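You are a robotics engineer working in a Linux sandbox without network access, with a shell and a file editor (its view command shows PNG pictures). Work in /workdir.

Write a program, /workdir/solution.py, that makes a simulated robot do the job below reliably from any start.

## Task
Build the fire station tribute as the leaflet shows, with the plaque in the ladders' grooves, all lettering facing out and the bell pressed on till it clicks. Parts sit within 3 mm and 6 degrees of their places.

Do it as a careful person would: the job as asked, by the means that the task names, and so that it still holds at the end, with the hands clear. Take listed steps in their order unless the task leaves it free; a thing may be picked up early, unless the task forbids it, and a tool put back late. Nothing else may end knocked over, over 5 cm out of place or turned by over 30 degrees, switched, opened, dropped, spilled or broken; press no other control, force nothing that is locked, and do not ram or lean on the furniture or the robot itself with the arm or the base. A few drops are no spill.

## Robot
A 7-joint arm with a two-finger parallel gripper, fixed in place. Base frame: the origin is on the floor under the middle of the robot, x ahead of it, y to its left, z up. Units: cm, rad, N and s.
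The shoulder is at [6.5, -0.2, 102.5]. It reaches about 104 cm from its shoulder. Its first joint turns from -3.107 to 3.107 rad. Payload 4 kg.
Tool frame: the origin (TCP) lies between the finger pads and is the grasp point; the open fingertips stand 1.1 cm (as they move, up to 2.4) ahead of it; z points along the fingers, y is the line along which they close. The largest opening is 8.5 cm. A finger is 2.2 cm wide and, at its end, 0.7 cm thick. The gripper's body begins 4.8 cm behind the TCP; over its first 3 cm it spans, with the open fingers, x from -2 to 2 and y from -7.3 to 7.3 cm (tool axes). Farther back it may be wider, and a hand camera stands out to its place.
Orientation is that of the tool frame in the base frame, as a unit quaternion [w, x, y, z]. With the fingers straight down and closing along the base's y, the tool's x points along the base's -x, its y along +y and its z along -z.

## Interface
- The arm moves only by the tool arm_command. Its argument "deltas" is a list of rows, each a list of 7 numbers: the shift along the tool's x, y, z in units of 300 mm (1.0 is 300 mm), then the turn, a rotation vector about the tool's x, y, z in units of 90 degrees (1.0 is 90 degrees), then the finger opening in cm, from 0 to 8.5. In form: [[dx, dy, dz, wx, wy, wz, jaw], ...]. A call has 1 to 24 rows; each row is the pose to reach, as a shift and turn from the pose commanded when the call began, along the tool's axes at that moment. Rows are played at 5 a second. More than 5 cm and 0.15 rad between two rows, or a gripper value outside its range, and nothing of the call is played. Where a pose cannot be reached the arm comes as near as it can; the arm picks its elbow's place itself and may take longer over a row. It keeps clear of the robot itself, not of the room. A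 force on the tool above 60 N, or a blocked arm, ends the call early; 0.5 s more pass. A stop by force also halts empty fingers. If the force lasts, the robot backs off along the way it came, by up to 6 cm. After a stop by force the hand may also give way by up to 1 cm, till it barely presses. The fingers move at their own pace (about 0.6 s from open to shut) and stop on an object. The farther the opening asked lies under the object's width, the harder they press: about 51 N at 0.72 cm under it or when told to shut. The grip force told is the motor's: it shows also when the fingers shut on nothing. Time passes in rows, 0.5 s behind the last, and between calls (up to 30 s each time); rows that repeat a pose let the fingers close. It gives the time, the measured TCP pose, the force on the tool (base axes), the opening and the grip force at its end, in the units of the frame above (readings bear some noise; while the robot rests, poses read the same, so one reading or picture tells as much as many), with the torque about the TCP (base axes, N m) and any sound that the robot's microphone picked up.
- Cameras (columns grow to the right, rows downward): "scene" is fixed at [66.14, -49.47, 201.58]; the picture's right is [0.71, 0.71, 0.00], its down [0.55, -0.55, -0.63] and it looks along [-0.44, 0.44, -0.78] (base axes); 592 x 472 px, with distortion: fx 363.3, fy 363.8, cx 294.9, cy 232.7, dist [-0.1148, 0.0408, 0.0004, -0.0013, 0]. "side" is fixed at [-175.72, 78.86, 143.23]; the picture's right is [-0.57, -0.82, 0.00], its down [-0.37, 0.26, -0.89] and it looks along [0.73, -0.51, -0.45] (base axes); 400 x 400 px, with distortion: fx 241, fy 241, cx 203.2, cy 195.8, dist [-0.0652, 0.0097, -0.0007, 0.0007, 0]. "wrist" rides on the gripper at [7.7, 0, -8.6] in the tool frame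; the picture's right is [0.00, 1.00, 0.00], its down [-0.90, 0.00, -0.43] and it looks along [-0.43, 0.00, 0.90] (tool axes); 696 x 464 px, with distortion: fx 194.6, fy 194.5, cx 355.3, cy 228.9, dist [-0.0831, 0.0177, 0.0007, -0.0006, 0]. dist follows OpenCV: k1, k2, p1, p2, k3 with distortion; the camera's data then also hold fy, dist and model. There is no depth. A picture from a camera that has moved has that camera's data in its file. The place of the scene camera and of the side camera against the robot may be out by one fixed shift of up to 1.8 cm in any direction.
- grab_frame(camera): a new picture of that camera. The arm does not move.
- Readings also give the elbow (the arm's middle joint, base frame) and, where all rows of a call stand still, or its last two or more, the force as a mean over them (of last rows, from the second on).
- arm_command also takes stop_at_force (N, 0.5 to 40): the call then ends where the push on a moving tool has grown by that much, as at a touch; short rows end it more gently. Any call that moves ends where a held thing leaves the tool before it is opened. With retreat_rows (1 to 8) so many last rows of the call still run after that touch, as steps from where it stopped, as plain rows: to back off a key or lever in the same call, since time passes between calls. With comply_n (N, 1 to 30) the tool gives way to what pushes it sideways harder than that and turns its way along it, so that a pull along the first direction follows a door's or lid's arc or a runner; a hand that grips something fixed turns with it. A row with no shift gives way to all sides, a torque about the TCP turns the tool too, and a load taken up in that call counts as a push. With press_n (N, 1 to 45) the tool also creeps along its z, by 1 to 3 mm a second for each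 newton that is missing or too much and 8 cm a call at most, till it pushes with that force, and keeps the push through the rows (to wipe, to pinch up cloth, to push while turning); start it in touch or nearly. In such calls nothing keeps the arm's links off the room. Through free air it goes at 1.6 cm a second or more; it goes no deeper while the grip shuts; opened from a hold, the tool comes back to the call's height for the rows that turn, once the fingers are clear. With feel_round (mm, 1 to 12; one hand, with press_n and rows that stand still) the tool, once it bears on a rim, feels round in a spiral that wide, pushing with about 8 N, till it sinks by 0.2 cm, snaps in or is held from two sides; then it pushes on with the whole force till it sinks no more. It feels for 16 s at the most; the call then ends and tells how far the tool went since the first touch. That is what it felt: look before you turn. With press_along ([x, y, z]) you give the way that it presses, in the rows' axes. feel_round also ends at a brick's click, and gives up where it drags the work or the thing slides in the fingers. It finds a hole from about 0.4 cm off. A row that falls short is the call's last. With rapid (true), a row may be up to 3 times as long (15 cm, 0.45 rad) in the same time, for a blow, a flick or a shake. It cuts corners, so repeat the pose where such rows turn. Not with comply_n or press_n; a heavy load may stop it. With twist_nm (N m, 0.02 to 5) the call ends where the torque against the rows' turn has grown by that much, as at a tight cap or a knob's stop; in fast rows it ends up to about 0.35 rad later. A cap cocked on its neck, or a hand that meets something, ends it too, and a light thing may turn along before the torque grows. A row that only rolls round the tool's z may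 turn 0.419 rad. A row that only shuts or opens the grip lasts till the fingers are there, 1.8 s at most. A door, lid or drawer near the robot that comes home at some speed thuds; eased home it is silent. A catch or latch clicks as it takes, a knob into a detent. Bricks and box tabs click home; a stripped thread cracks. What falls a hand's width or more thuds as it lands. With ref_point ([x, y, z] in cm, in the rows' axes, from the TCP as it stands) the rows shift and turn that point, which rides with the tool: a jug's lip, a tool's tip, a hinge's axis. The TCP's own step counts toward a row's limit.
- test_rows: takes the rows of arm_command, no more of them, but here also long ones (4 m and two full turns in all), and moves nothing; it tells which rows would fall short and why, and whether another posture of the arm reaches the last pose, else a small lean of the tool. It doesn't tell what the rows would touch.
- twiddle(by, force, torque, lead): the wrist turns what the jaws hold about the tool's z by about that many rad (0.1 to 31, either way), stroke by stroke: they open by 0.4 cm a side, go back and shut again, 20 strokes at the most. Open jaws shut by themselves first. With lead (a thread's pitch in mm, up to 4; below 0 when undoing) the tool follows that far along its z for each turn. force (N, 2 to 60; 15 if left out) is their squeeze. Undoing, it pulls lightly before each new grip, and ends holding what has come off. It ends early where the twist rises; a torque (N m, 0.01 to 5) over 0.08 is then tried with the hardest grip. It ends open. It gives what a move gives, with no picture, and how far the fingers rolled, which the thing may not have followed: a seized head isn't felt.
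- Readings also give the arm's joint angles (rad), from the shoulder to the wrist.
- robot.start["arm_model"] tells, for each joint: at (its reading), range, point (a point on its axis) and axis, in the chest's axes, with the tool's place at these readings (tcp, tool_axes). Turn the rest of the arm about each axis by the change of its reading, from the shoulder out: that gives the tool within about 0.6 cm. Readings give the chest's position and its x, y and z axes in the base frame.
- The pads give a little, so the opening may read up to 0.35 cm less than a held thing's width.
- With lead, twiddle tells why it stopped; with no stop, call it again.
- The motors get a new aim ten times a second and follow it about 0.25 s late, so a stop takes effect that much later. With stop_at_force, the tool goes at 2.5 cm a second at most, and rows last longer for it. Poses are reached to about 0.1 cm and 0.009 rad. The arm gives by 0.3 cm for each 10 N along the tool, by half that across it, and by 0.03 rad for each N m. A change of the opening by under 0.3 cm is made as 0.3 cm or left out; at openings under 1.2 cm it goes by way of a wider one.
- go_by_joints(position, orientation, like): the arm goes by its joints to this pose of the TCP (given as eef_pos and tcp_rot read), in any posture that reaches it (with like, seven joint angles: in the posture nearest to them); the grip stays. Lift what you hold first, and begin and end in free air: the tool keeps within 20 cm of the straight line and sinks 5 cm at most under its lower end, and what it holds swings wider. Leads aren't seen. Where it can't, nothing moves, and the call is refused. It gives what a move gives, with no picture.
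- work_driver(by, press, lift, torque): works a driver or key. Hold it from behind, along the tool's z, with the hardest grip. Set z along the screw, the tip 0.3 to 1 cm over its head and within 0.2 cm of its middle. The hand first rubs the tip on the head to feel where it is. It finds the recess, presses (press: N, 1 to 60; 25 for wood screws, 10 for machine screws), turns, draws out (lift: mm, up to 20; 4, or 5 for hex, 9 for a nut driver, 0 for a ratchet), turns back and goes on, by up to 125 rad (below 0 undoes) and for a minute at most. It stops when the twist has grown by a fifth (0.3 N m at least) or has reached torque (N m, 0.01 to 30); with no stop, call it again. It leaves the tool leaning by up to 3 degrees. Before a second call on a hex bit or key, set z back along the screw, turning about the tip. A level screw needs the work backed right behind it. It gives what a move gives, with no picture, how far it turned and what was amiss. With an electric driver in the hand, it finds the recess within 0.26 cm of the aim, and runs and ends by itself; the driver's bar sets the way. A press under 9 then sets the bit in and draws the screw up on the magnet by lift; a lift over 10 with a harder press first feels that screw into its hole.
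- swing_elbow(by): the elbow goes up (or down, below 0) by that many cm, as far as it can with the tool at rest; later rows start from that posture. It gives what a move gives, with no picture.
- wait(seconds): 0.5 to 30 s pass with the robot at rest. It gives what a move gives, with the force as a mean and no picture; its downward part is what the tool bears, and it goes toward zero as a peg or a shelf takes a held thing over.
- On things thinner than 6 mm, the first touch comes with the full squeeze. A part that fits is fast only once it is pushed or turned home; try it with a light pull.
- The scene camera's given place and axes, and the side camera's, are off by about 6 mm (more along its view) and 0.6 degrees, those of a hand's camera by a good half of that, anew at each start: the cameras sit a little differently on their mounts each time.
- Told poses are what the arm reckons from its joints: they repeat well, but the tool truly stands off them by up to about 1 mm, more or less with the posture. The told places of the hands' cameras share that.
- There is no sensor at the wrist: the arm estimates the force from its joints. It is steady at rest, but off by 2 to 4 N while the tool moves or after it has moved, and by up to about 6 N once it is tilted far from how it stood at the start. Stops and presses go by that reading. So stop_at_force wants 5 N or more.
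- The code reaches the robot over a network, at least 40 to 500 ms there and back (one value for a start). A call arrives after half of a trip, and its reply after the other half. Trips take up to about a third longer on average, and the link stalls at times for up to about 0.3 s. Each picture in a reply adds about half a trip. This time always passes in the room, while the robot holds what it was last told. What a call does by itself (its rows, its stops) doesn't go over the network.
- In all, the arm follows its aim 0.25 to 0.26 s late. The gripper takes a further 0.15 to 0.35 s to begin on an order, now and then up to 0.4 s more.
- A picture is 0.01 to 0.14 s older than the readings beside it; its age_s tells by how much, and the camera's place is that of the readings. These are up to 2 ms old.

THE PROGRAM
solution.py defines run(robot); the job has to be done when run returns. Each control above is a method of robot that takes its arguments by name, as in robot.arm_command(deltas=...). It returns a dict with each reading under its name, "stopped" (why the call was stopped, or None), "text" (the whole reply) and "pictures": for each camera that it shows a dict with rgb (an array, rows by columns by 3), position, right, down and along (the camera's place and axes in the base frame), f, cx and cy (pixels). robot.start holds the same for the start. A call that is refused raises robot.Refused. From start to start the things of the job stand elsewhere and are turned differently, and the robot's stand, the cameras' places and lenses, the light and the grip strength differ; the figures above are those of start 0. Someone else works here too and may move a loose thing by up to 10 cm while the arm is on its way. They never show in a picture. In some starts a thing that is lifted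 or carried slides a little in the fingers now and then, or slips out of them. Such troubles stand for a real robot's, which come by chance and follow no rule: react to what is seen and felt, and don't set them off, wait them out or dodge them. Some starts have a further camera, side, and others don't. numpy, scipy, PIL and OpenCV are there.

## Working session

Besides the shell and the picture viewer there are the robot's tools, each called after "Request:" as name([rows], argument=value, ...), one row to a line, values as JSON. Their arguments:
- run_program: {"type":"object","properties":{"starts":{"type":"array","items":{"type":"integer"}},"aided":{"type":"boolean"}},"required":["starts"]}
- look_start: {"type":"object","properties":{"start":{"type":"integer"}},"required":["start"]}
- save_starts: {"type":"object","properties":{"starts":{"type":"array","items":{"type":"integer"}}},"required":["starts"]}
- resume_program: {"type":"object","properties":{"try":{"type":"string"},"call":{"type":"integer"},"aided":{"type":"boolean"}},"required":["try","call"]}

Start 0 reads:
t: 0.0
eef_pos: [21.26, 38.74, 109.49]
tcp_rot: [0.0, 0.0, 1.0, 0.0]
force: [0.0, 0.0, 0.0]
moment: [0.0, 0.0, 0.0]
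finger_gap: 8.53
finger_force: 0.1
joint angles: [1.18, 0.248, -0.016, 1.414, 0.003, 1.48, 1.946]
elbow: [10.39, 9.3, 143.31]
chest position: [-0.02, -0.0, 102.48]
chest axes: [[1.0, 0.0002, 0.0], [-0.0002, 1.0, 0.0], [0.0, 0.0, 1.0]]
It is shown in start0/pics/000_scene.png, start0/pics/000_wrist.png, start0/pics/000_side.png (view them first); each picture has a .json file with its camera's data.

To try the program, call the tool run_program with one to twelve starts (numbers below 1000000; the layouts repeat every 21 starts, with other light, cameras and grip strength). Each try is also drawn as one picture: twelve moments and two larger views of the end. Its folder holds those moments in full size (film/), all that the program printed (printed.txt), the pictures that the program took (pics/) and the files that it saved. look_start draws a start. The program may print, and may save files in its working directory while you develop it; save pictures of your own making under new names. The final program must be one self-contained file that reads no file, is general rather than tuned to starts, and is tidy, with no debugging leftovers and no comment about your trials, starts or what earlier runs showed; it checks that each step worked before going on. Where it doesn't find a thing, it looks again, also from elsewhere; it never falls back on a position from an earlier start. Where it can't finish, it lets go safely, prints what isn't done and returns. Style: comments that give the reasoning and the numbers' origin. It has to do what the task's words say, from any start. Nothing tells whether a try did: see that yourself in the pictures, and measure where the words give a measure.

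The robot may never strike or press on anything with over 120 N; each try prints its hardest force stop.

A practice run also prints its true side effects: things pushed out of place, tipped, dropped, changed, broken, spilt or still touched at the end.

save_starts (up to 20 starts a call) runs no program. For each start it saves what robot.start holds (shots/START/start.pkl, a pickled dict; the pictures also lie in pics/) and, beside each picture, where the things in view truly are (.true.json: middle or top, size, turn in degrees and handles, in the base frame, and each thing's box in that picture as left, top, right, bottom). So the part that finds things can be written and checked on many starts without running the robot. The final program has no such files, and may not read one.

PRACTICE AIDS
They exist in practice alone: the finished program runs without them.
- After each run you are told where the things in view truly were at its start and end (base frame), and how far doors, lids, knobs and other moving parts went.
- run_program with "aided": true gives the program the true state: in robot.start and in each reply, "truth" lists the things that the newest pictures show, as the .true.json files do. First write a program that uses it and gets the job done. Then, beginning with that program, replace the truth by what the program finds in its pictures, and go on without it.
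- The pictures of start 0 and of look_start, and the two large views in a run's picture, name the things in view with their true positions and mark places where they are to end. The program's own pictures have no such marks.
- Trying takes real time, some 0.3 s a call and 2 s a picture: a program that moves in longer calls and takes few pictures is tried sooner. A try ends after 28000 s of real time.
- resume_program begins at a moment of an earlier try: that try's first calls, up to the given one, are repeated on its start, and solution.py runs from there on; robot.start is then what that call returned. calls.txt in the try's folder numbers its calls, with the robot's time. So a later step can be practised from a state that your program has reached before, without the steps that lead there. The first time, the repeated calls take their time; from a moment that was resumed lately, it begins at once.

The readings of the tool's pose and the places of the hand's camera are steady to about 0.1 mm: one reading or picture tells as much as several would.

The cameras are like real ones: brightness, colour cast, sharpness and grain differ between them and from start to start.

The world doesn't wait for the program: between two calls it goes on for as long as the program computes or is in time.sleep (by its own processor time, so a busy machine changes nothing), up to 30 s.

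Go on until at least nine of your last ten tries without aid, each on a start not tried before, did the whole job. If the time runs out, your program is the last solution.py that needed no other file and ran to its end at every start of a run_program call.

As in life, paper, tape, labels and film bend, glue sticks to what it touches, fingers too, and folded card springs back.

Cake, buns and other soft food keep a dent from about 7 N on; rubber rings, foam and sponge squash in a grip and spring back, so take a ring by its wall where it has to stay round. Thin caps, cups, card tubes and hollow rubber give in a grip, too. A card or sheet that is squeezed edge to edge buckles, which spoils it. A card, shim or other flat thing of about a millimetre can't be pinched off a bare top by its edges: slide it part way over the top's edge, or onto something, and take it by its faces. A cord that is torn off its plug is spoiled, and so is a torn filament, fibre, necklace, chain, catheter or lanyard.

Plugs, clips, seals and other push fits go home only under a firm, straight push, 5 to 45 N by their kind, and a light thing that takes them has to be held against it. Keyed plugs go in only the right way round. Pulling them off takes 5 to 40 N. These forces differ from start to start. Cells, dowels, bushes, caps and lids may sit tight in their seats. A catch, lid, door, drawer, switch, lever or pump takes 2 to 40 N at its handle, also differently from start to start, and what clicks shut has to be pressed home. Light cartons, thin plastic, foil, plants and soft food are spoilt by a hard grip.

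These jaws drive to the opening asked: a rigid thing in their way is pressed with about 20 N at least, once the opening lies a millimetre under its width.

```bash
cd /workdir; ls -laR . | head -50; cat start0/pics/*.json; nproc; free -g; python3 -c "import cv2, scipy, numpy; print(cv2.__version__, scipy.__version__, numpy.__version__)"
```

```text
.:
total 16
drwxr-xr-x  4 agent agent 4096 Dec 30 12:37 .
drwxr-xr-x 22 root  root  4096 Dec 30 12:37 ..
drwxr-xr-x  2 agent agent 4096 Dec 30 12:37 pics
drwxr-xr-x  3 agent agent 4096 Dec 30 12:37 start0

./pics:
total 8
drwxr-xr-x 2 agent agent 4096 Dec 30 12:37 .
drwxr-xr-x 4 agent agent 4096 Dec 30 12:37 ..

./start0:
total 12
drwxr-xr-x 3 agent agent 4096 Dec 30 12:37 .
drwxr-xr-x 4 agent agent 4096 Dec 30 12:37 ..
drwxr-xr-x 2 agent agent 4096 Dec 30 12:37 pics

./start0/pics:
total 1032
drwxr-xr-x 2 agent agent   4096 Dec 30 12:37 .
drwxr-xr-x 3 agent agent   4096 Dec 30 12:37 ..
-rw-r--r-- 1 agent agent    275 Jan  1  1970 000_scene.json
-rw-r--r-- 1 agent agent 389682 Jan  1  1970 000_scene.png
-rw-r--r-- 1 agent agent    277 Jan  1  1970 000_side.json
-rw-r--r-- 1 agent agent 229919 Jan  1  1970 000_side.png
-rw-r--r-- 1 agent agent    273 Jan  1  1970 000_wrist.json
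-rw-r--r-- 1 agent agent 409239 Jan  1  1970 000_wrist.png
{"position": [66.14, -49.47, 201.58], "right": [0.7064, 0.7078, 0.0], "down": [0.5509, -0.5498, -0.6279], "along": [-0.4445, 0.4436, -0.7783], "f": 363.3, "cx": 294.9, "cy": 232.7, "fy": 363.8, "dist": [-0.1148, 0.0408, 0.0004, -0.0013, 0], "model": "radial", "age_s": 0.026}{"position": [-175.72, 78.86, 143.23], "right": [-0.575, -0.8182, 0.0], "down": [-0.3708, 0.2606, -0.8914], "along": [0.7293, -0.5125, -0.4532], "f": 241.0, "cx": 203.2, "cy": 195.8, "fy": 241.0, "dist": [-0.0652, 0.0097, -0.0007, 0.0007, 0], "model": "radial", "age_s": 0.038}{"position": [13.69, 38.76, 118.08], "right": [-0.0001, 1.0, 0.0005], "down": [0.9038, -0.0001, 0.4281], "along": [0.4281, 0.0004, -0.9038], "f": 194.6, "cx": 355.3, "cy": 228.9, "fy": 194.5, "dist": [-0.0831, 0.0177, 0.0007, -0.0006, 0], "model": "radial", "age_s": 0.023}2
               total        used        free      shared  buff/cache   available
Mem:               3           0           3           0           0           3
Swap:              0           0           0
4.12.0 1.16.1 2.3.5
```

View /workdir/start0/pics/000_scene.png

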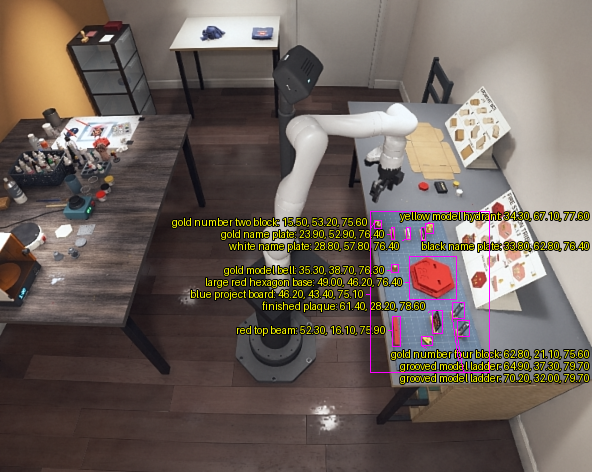

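View /workdir/start0/pics/000_wrist.png

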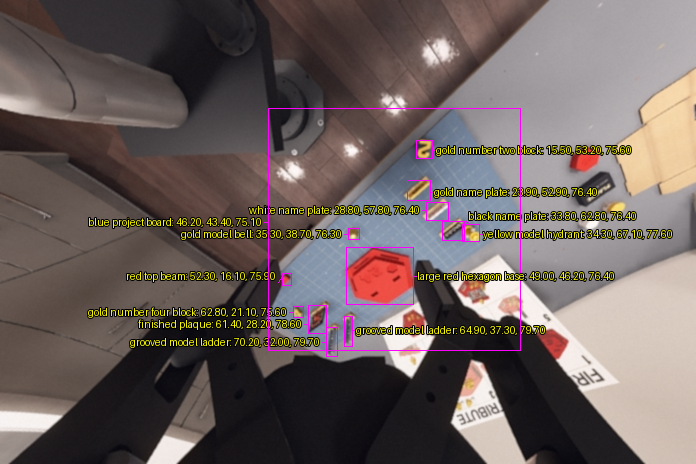

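View /workdir/start0/pics/000_side.png

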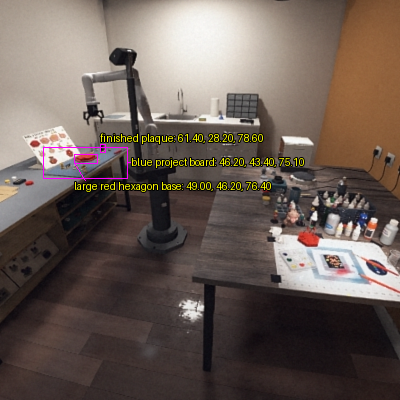

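Request:
save_starts(starts=[0,1,2,3,4,5,6,7,8,9,10,11,12,13,14,15,16,17,18,19])

```text
shots/0: start.pkl, pics/000_scene.true.json, pics/000_wrist.true.json, pics/000_side.true.json
shots/1: start.pkl, pics/000_scene.true.json, pics/000_wrist.true.json, pics/000_side.true.json
shots/2: start.pkl, pics/000_scene.true.json, pics/000_wrist.true.json, pics/000_side.true.json
shots/3: start.pkl, pics/000_scene.true.json, pics/000_wrist.true.json, pics/000_side.true.json
shots/4: start.pkl, pics/000_scene.true.json, pics/000_wrist.true.json, pics/000_side.true.json
shots/5: start.pkl, pics/000_scene.true.json, pics/000_wrist.true.json, pics/000_side.true.json
shots/6: start.pkl, pics/000_scene.true.json, pics/000_wrist.true.json, pics/000_side.true.json
shots/7: start.pkl, pics/000_scene.true.json, pics/000_wrist.true.json, pics/000_side.true.json
shots/8: start.pkl, pics/000_scene.true.json, pics/000_wrist.true.json, pics/000_side.true.json
shots/9: start.pkl, pics/000_scene.true.json, pics/000_wrist.true.json, pics/000_side.true.json
shots/10: start.pkl, pics/000_scene.true.json, pics/000_wrist.true.json, pics/000_side.true.json
shots/11: start.pkl, pics/000_scene.true.json, pics/000_wrist.true.json, pics/000_side.true.json
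shots/12: start.pkl, pics/000_scene.true.json, pics/000_wrist.true.json, pics/000_side.true.json
shots/13: start.pkl, pics/000_scene.true.json, pics/000_wrist.true.json, pics/000_side.true.json
shots/14: start.pkl, pics/000_scene.true.json, pics/000_wrist.true.json, pics/000_side.true.json
shots/15: start.pkl, pics/000_scene.true.json, pics/000_wrist.true.json, pics/000_side.true.json
shots/16: start.pkl, pics/000_scene.true.json, pics/000_wrist.true.json, pics/000_side.true.json
shots/17: start.pkl, pics/000_scene.true.json, pics/000_wrist.true.json, pics/000_side.true.json
shots/18: start.pkl, pics/000_scene.true.json, pics/000_wrist.true.json, pics/000_side.true.json
shots/19: start.pkl, pics/000_scene.true.json, pics/000_wrist.true.json, pics/000_side.true.json
```

```bash
cd /workdir; python3 -c "
import json,pickle
for t in json.load(open('shots/0/pics/000_scene.true.json')) if isinstance(json.load(open('shots/0/pics/000_scene.true.json')),list) else [json.load(open('shots/0/pics/000_scene.true.json'))]: print(t)
d=pickle.load(open('shots/0/start.pkl','rb'))
for k,v in d.items():
    if k!='pictures': print(k,v)
for k,v in d['pictures'].items(): print(k,{a:(b if a!='rgb' else b.shape) for a,b in v.items()})
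"; ls -R shots/0
```

```text
{'time_s': 0.0, 'things': [{'name': 'black name plate', 'centre': [33.8, 62.8, 76.4], 'size': [5.0, 0.5, 3.0], 'yaw': -45.0, 'tilt': 0, 'foot_top_z': [74.9, 77.9], 'box': [421, 227, 425, 240]}, {'name': 'gold name plate', 'centre': [23.9, 52.9, 76.4], 'size': [5.0, 0.5, 3.0], 'yaw': -45.0, 'tilt': 0, 'foot_top_z': [74.9, 77.9], 'box': [391, 227, 394, 239]}, {'name': 'white name plate', 'centre': [28.8, 57.8, 76.4], 'size': [5.0, 0.5, 3.0], 'yaw': -45.0, 'tilt': 0, 'foot_top_z': [74.9, 77.9], 'box': [406, 227, 410, 239]}, {'name': 'gold number two block', 'centre': [15.5, 53.2, 75.6], 'size': [2.4, 3.4, 1.4], 'yaw': -93.0, 'tilt': 0, 'foot_top_z': [74.9, 76.3], 'box': [374, 220, 381, 228]}, {'name': 'gold number four block', 'centre': [62.8, 21.1, 75.6], 'size': [2.5, 3.4, 1.4], 'yaw': 107.0, 'tilt': 0, 'foot_top_z': [74.9, 76.3], 'box': [421, 336, 432, 345]}, {'name': 'grooved model ladder', 'centre': [64.9, 37.3, 79.7], 'size': [2.2, 1.0, 9.6], 'yaw': -45.0, 'tilt': 0, 'foot_top_z': [74.9, 84.5], 'box': [452, 302, 464, 318]}, {'name': 'grooved model ladder', 'centre': [70.2, 32.0, 79.7], 'size': [2.2, 1.0, 9.6], 'yaw': -45.0, 'tilt': 0, 'foot_top_z': [74.9, 84.5], 'box': [457, 320, 469, 336]}, {'name': 'finished plaque', 'centre': [61.4, 28.2, 78.6], 'size': [6.1, 0.4, 7.4], 'yaw': -45.0, 'tilt': 0, 'foot_top_z': [74.9, 82.3], 'box': [432, 310, 442, 333]}, {'name': 'red top beam', 'centre': [52.3, 16.1, 75.9], 'size': [11.2, 1.8, 2.0], 'yaw': -50.0, 'tilt': 0, 'foot_top_z': [74.9, 76.9], 'box': [392, 316, 400, 346]}, {'name': 'yellow model hydrant', 'centre': [34.3, 67.1, 77.6], 'size': [3.0, 2.9, 5.5], 'yaw': 33.0, 'tilt': 0, 'foot_top_z': [74.9, 80.4], 'box': [425, 223, 433, 233]}, {'name': 'gold model bell', 'centre': [35.3, 38.7, 76.3],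 'size': [2.8, 2.8, 2.8], 'yaw': 127.0, 'tilt': 0, 'foot_top_z': [74.9, 77.7], 'box': [391, 264, 398, 272]}, {'name': 'blue project board', 'centre': [46.2, 43.4, 75.1], 'size': [76.0, 33.0, 2.3], 'yaw': -45.0, 'tilt': 0, 'foot_top_z': [74.0, 76.3], 'box': [370, 211, 489, 372]}, {'name': 'large red hexagon base', 'centre': [49.0, 46.2, 76.4], 'size': [20.0, 17.3, 3.0], 'yaw': -45.0, 'tilt': 0, 'foot_top_z': [74.9, 77.9], 'box': [409, 256, 456, 299]}]}
stopped None
text t: 0.0
eef_pos: [21.26, 38.74, 109.49]
tcp_rot: [0.0, 0.0, 1.0, 0.0]
force: [0.0, 0.0, 0.0]
moment: [0.0, 0.0, 0.0]
finger_gap: 8.53
finger_force: 0.1
joint angles: [1.18, 0.248, -0.016, 1.414, 0.003, 1.48, 1.946]
elbow: [10.39, 9.3, 143.31]
chest position: [-0.02, -0.0, 102.48]
chest axes: [[1.0, 0.0002, 0.0], [-0.0002, 1.0, 0.0], [0.0, 0.0, 1.0]]
t 0.0
eef_pos [21.26, 38.74, 109.49]
tcp_rot [0.0, 0.0, 1.0, 0.0]
force [0.0, 0.0, 0.0]
moment [0.0, 0.0, 0.0]
finger_gap 8.53
finger_force 0.1
joint angles [1.18, 0.248, -0.016, 1.414, 0.003, 1.48, 1.946]
elbow [10.39, 9.3, 143.31]
chest position [-0.02, -0.0, 102.48]
chest axes [[1.0, 0.0002, 0.0], [-0.0002, 1.0, 0.0], [0.0, 0.0, 1.0]]
arm_model {'at': [1.18002, 0.24784, -0.01571, 1.41337, 0.00384, 1.48021, 1.94552], 'range': [[-3.05433, 3.05433], [-2.19911, 2.19911], [-3.05433, 3.05433], [0.03491, 2.53073], [-3.05433, 3.05433], [-2.04204, 2.04204], [-3.05433, 3.05433]], 'point': [[6.0, 0.0, -12.84], [6.5, -0.2, 0.0], [9.05, 4.33, 20.39], [10.43, 9.33, 40.79], [17.44, 28.88, 38.91], [21.29, 38.7, 37.96], [21.27, 38.71, 21.21]], 'axis': [[0.0, 0.0, 1.0], [-0.9246, 0.3809, 0.0], [-0.0935, -0.2269, -0.9694], [-0.9303, 0.3667, 0.0039], [-0.3649, -0.9267, 0.0903], [-0.9305, 0.3664, 0.0], [0.0, -0.0001, 1.0]], 'slides': [False, False, False, False, False, False, False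], 'tcp': [21.27, 38.71, 7.01], 'tool_axes': [[-1.0, 0.0004, 0.0], [0.0004, 1.0, 0.0001], [0.0, 0.0001, -1.0]]}
scene {'position': array([ 66.14, -49.47, 201.58]), 'right': array([0.7064, 0.7078, 0.    ]), 'down': array([ 0.5509, -0.5498, -0.6279]), 'along': array([-0.4445,  0.4436, -0.7783]), 'f': 363.3, 'cx': 294.9, 'cy': 232.7, 'fy': 363.8, 'dist': array([-0.1148,  0.0408,  0.0004, -0.0013,  0.    ]), 'model': 'radial', 'age_s': 0.026, 'rgb': (472, 592, 3)}
wrist {'position': array([ 13.69,  38.76, 118.08]), 'right': array([-1.e-04,  1.e+00,  5.e-04]), 'down': array([ 9.038e-01, -1.000e-04,  4.281e-01]), 'along': array([ 4.281e-01,  4.000e-04, -9.038e-01]), 'f': 194.6, 'cx': 355.3, 'cy': 228.9, 'fy': 194.5, 'dist': array([-0.0831,  0.0177,  0.0007, -0.0006,  0.    ]), 'model': 'radial', 'age_s': 0.023, 'rgb': (464, 696, 3)}
side {'position': array([-175.72,   78.86,  143.23]), 'right': array([-0.575 , -0.8182,  0.    ]), 'down': array([-0.3708,  0.2606, -0.8914]), 'along': array([ 0.7293, -0.5125, -0.4532]), 'f': 241.0, 'cx': 203.2, 'cy': 195.8, 'fy': 241.0, 'dist': array([-0.0652,  0.0097, -0.0007,  0.0007,  0.    ]), 'model': 'radial', 'age_s': 0.038, 'rgb': (400, 400, 3)}
shots/0:
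pics
start.pkl

shots/0/pics:
000_scene.json
000_scene.png
000_scene.true.json
000_side.json
000_side.png
000_side.true.json
000_wrist.json
000_wrist.png
000_wrist.true.json
```

```bash
cd /workdir; python3 -c "
import json,pickle,numpy as np
for s in range(20):
    d=pickle.load(open(f'shots/{s}/start.pkl','rb'))
    T={}
    for c in ['scene','wrist','side']:
        try: 
            for t in json.load(open(f'shots/{s}/pics/000_{c}.true.json'))['things']: T[(t['name'],tuple(t['centre']))]=t
        except Exception as e: print(e)
    b=[t for t in T.values() if 'board' in t['name']][0]
    print('==',s,d['eef_pos'],d['tcp_rot'],list(d['pictures']),'board',b['centre'],b['yaw'],b['size'], d['chest position'], [(k,v['rgb'].shape[:2],v['f']) for k,v in d['pictures'].items()])
    a=np.radians(b['yaw']);R=np.array([[np.cos(a),np.sin(a)],[-np.sin(a),np.cos(a)]])
    for t in T.values():
        p=R@(np.array(t['centre'][:2])-b['centre'][:2])
        if s<6 and 'board' not in t['name']: print('   ',t['name'],p.round(1),round(t['foot_top_z'][0]-b['foot_top_z'][0],1),t['size'],(t['yaw']-b['yaw']+180)%360-180)
"
```

```text
== 0 [21.26, 38.74, 109.49] [0.0, 0.0, 1.0, 0.0] ['scene', 'wrist', 'side'] board [46.2, 43.4, 75.1] -45.0 [76.0, 33.0, 2.3] [-0.02, -0.0, 102.48] [('scene', (472, 592), 363.3), ('wrist', (464, 696), 194.6), ('side', (400, 400), 241.0)]
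    black name plate [-22.5   4.9] 0.9 [5.0, 0.5, 3.0] 0.0
    gold name plate [-22.5  -9.1] 0.9 [5.0, 0.5, 3.0] 0.0
    white name plate [-22.5  -2.1] 0.9 [5.0, 0.5, 3.0] 0.0
    gold number two block [-28.6 -14.8] 0.9 [2.4, 3.4, 1.4] -48.0
    gold number four block [27.5 -4. ] 0.9 [2.5, 3.4, 1.4] 152.0
    grooved model ladder [17.5  8.9] 0.9 [2.2, 1.0, 9.6] 0.0
    grooved model ladder [25.   8.9] 0.9 [2.2, 1.0, 9.6] 0.0
    finished plaque [21.5 -0. ] 0.9 [6.1, 0.4, 7.4] 0.0
    red top beam [ 23.6 -15. ] 0.9 [11.2, 1.8, 2.0] -5.0
    yellow model hydrant [-25.2   8.3] 0.9 [3.0, 2.9, 5.5] 78.0
    gold model bell [ -4.4 -11. ] 0.9 [2.8, 2.8, 2.8] 172.0
    large red hexagon base [-0.  4.] 0.9 [20.0, 17.3, 3.0] 0.0Traceback (most recent call last):
  File "<string>", line 10, in <module>
    b=[t for t in T.values() if 'board' in t['name']][0]
      ~~~~~~~~~~~~~~~~~~~~~~~~~~~~~~~~~~~~~~~~~~~~~~~^^^
IndexError: list index out of range
```

```bash
cd /workdir; python3 -c "
import cv2,numpy as np
ims=[cv2.resize(cv2.imread(f'shots/{s}/pics/000_scene.png'),(592,472)) for s in range(9)]
cv2.imwrite('pics/m.png',np.vstack([np.hstack(ims[i*3:i*3+3]) for i in range(3)]))
ims=[cv2.resize(cv2.imread(f'shots/{s}/pics/000_wrist.png'),(696,464)) for s in range(9)]
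cv2.imwrite('pics/m2.png',np.vstack([np.hstack(ims[i*3:i*3+3]) for i in range(3)]))
"
```

```text
(no output)
```

View /workdir/pics/m.png

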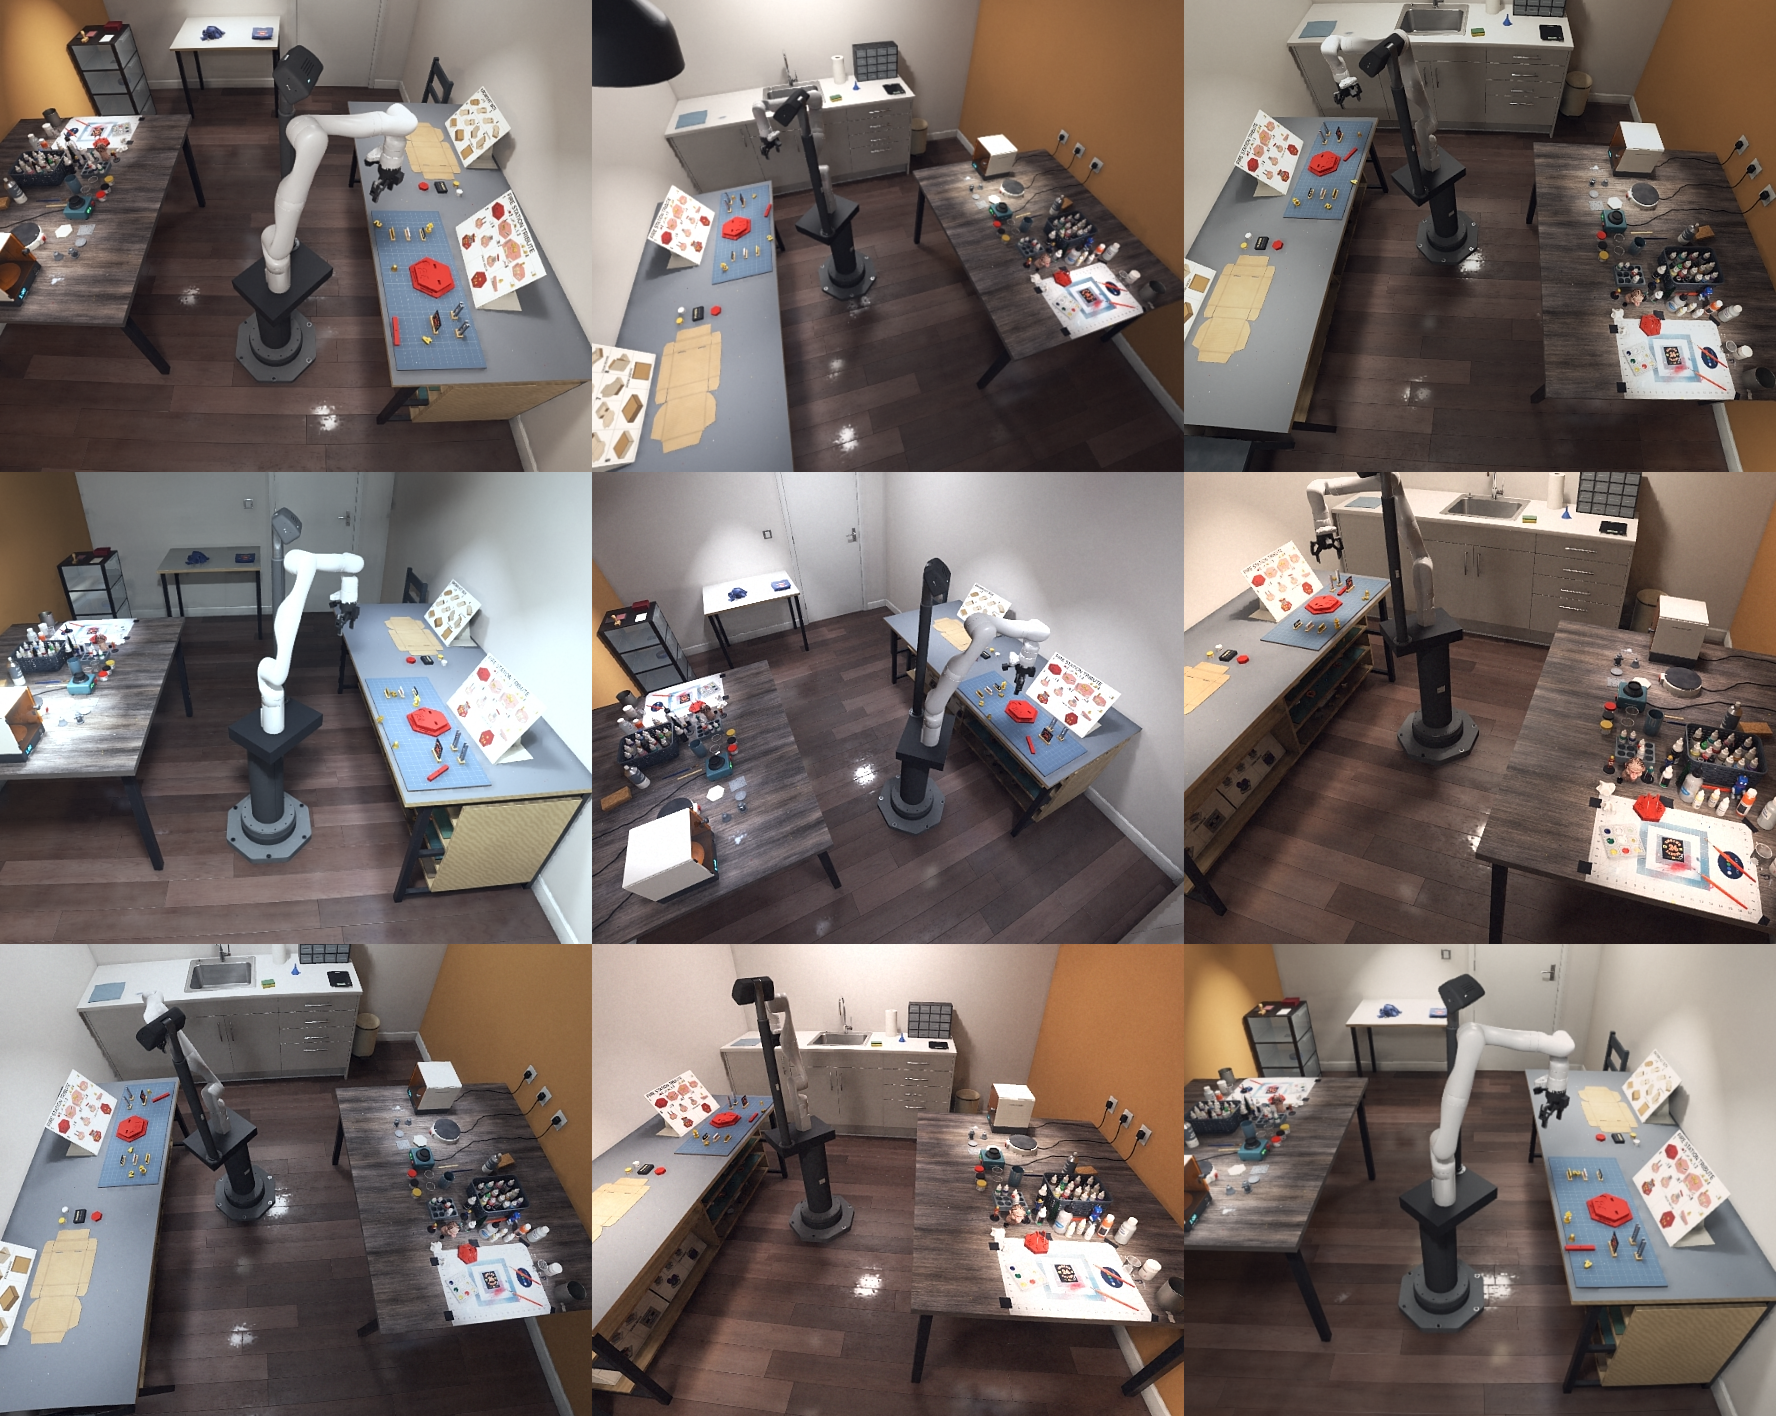

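View /workdir/pics/m2.png

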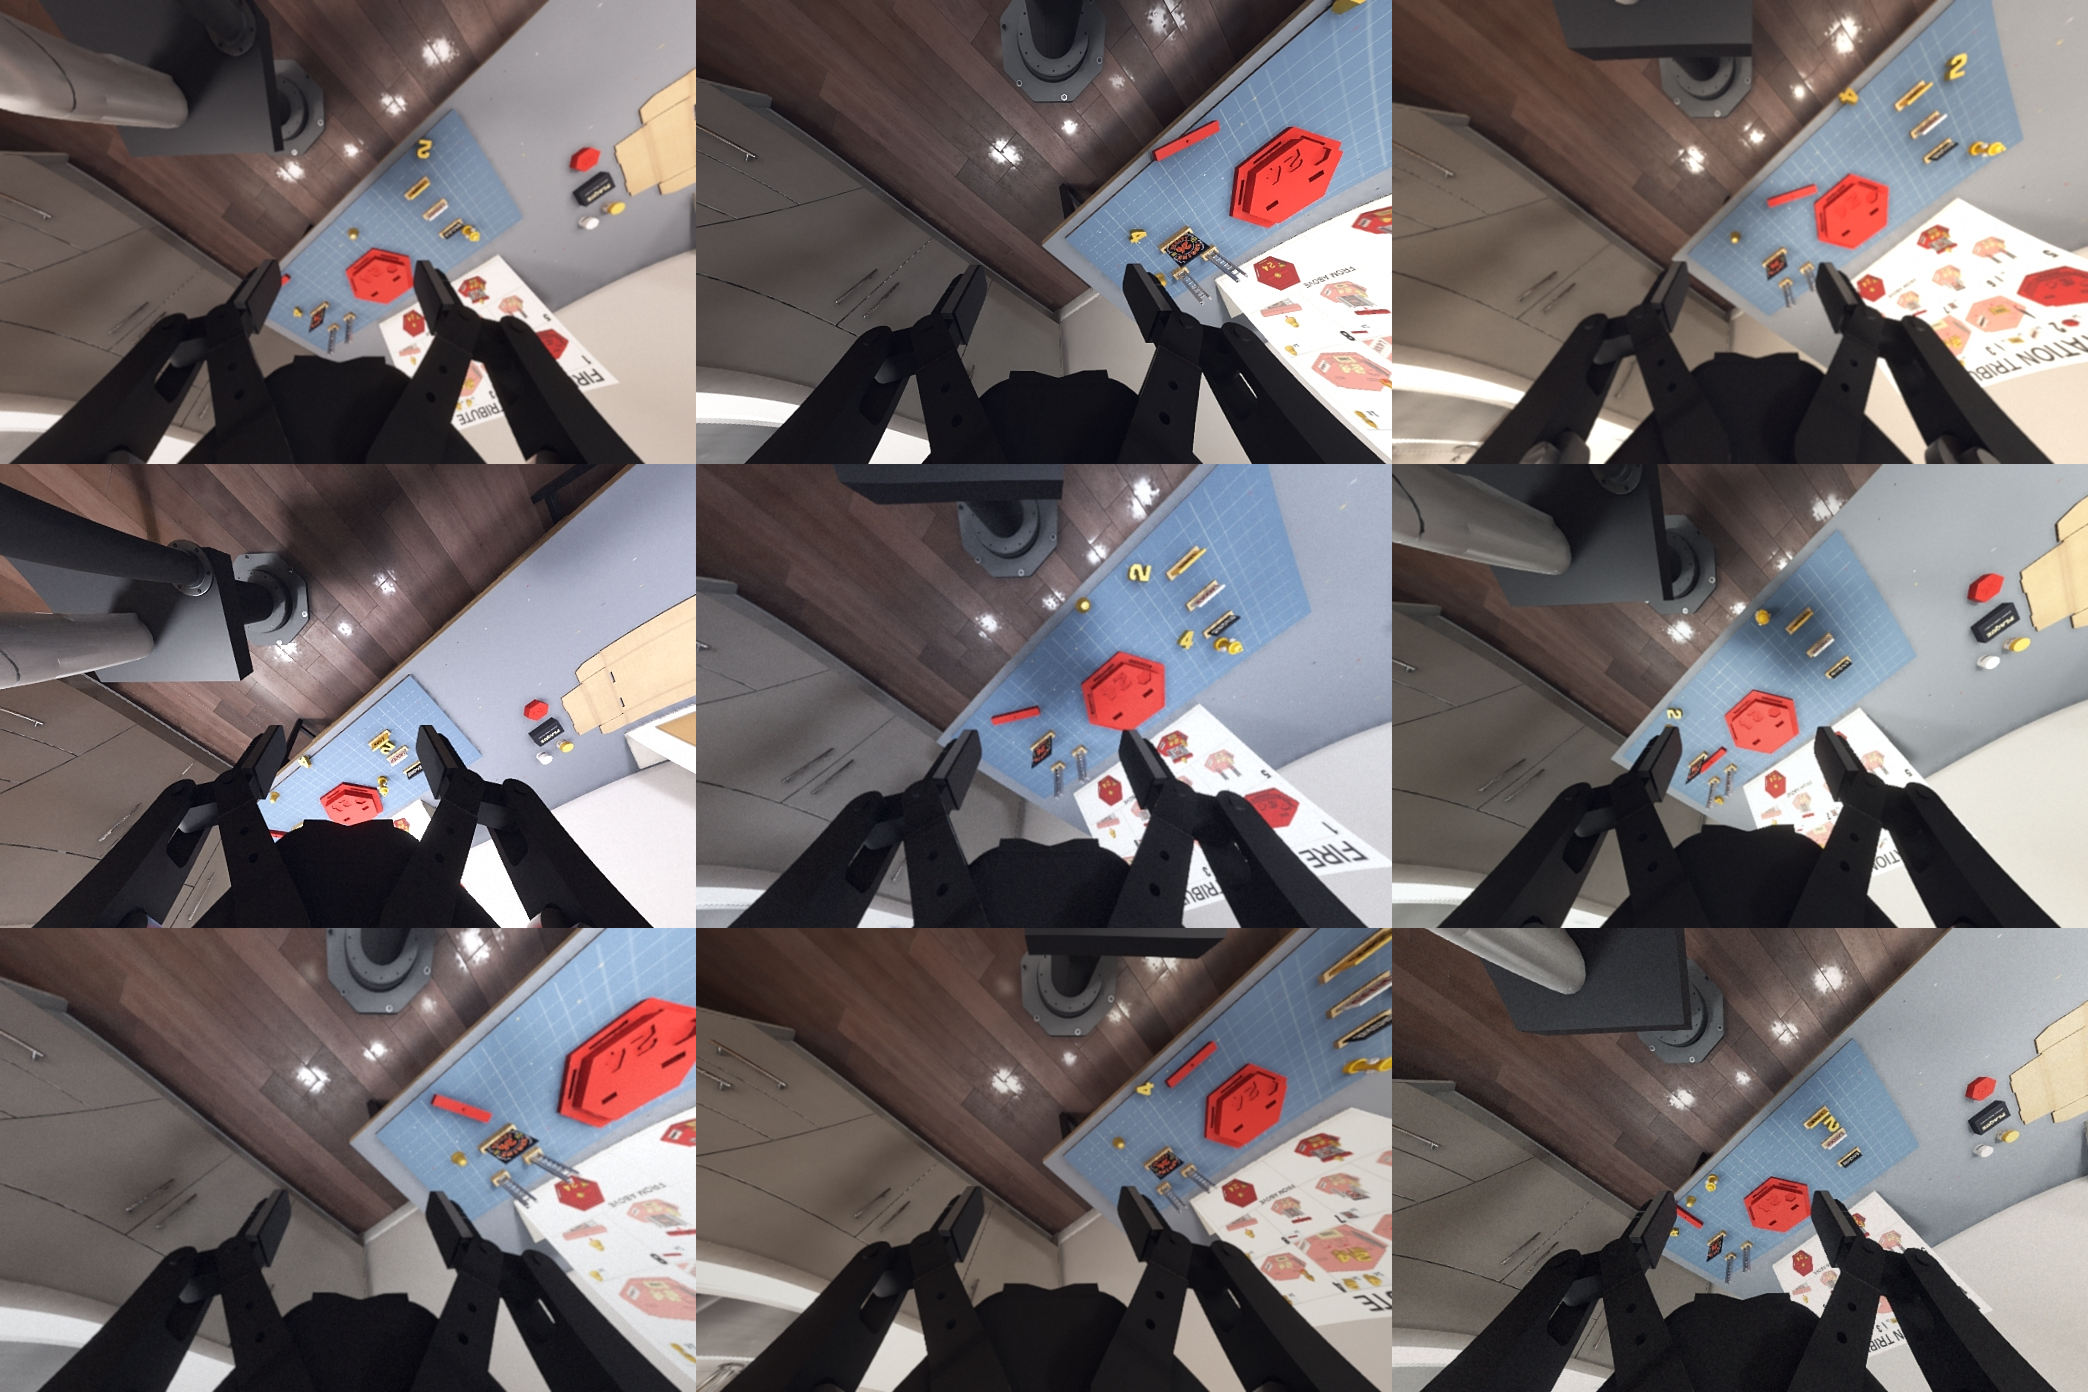

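```bash
cd /workdir; cat > tab.py <<'E'
import json,pickle,numpy as np
for s in range(20):
    d=pickle.load(open(f'shots/{s}/start.pkl','rb'))
    T={}
    for c in ['scene','wrist','side']:
        try: 
            for t in json.load(open(f'shots/{s}/pics/000_{c}.true.json'))['things']: T[(t['name'],tuple(t['centre']))]=t
        except Exception as e: print(e)
    b=[t for t in T.values() if 'hexagon base' in t['name']][0]
    print('==',s,d['eef_pos'],d['tcp_rot'],'base',b['centre'],b['yaw'], d['chest position'], [(k,v['rgb'].shape[:2],v['f']) for k,v in d['pictures'].items()])
    a=np.radians(b['yaw']);R=np.array([[np.cos(a),np.sin(a)],[-np.sin(a),np.cos(a)]])
    o=''
    for t in sorted(T.values(),key=lambda t:t['name']):
        p=R@(np.array(t['centre'][:2])-b['centre'][:2])
        o+=f" {t['name'].replace('model ','').replace('number ','').replace('name ','')[:12]} {p[0]:.1f},{p[1]:.1f},{(t['yaw']-b['yaw']+180)%360-180:.0f};"
    print(o)
E
python3 tab.py; ls shots/1/pics; cat shots/1/pics/000_scene.true.json
```

```text
== 0 [21.26, 38.74, 109.49] [0.0, 0.0, 1.0, 0.0] base [49.0, 46.2, 76.4] -45.0 [-0.02, -0.0, 102.48] [('scene', (472, 592), 363.3), ('wrist', (464, 696), 194.6), ('side', (400, 400), 241.0)]
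 black plate -22.5,1.0,0; blue project 0.0,-4.0,0; finished pla 21.5,-4.0,0; gold bell -4.4,-15.0,172; gold plate -22.5,-13.0,0; gold four bl 27.5,-8.0,152; gold two blo -28.6,-18.7,-48; grooved ladd 17.5,4.9,0; grooved ladd 25.0,4.9,0; large red he 0.0,0.0,0; red top beam 23.6,-19.0,-5; white plate -22.5,-6.1,0; yellow hydra -25.2,4.4,78;
000_scene.json
000_scene.png
000_scene.true.json
000_side.json
000_side.png
000_side.true.json
000_wrist.json
000_wrist.png
000_wrist.true.json
{"time_s": 0.0, "things": [{"name": "black name plate", "centre": [30.3, 59.3, 76.4], "size": [5.0, 0.5, 3.0], "yaw": -45.0, "tilt": 0, "foot_top_z": [74.9, 77.9]}, {"name": "gold name plate", "centre": [20.4, 49.4, 76.4], "size": [5.0, 0.5, 3.0], "yaw": -45.0, "tilt": 0, "foot_top_z": [74.9, 77.9]}, {"name": "white name plate", "centre": [25.3, 54.3, 76.4], "size": [5.0, 0.5, 3.0], "yaw": -45.0, "tilt": 0, "foot_top_z": [74.9, 77.9]}, {"name": "gold number two block", "centre": [21.1, 38.5, 75.6], "size": [2.4, 3.4, 1.4], "yaw": -108.0, "tilt": 0, "foot_top_z": [74.9, 76.3], "box": [175, 235, 181, 242]}, {"name": "gold number four block", "centre": [56.6, 16.0, 75.6], "size": [2.5, 3.4, 1.4], "yaw": 31.0, "tilt": 0, "foot_top_z": [74.9, 76.3]}, {"name": "grooved model ladder", "centre": [61.4, 33.8, 79.7], "size": [2.2, 1.0, 9.6], "yaw": -45.0, "tilt": 0, "foot_top_z": [74.9, 84.5], "box": [132, 200, 138, 211]}, {"name": "grooved model ladder", "centre": [66.7, 28.5, 79.7], "size": [2.2, 1.0, 9.6], "yaw": -45.0, "tilt": 0, "foot_top_z": [74.9, 84.5], "box": [132, 192, 139, 203]}, {"name": "finished plaque", "centre": [57.8, 24.6, 78.6], "size": [6.1, 0.4, 7.4], "yaw": -45.0, "tilt": 0, "foot_top_z": [74.9, 82.3], "box": [148, 193, 152, 206]}, {"name": "red top beam", "centre": [38.6, 21.5, 75.9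], "size": [11.2, 1.8, 2.0], "yaw": 118.0, "tilt": 0, "foot_top_z": [74.9, 76.9], "box": [172, 204, 180, 218]}, {"name": "yellow model hydrant", "centre": [27.9, 67.4, 77.6], "size": [3.0, 2.9, 5.5], "yaw": -115.0, "tilt": 0, "foot_top_z": [74.9, 80.4], "box": [129, 263, 136, 271]}, {"name": "gold model bell", "centre": [68.6, 24.0, 76.3], "size": [2.8, 2.8, 2.8], "yaw": 28.0, "tilt": 0, "foot_top_z": [74.9, 77.7]}]}Traceback (most recent call last):
  File "/workdir/tab.py", line 9, in <module>
    b=[t for t in T.values() if 'hexagon base' in t['name']][0]
      ~~~~~~~~~~~~~~~~~~~~~~~~~~~~~~~~~~~~~~~~~~~~~~~~~~~~~~^^^
IndexError: list index out of range
```

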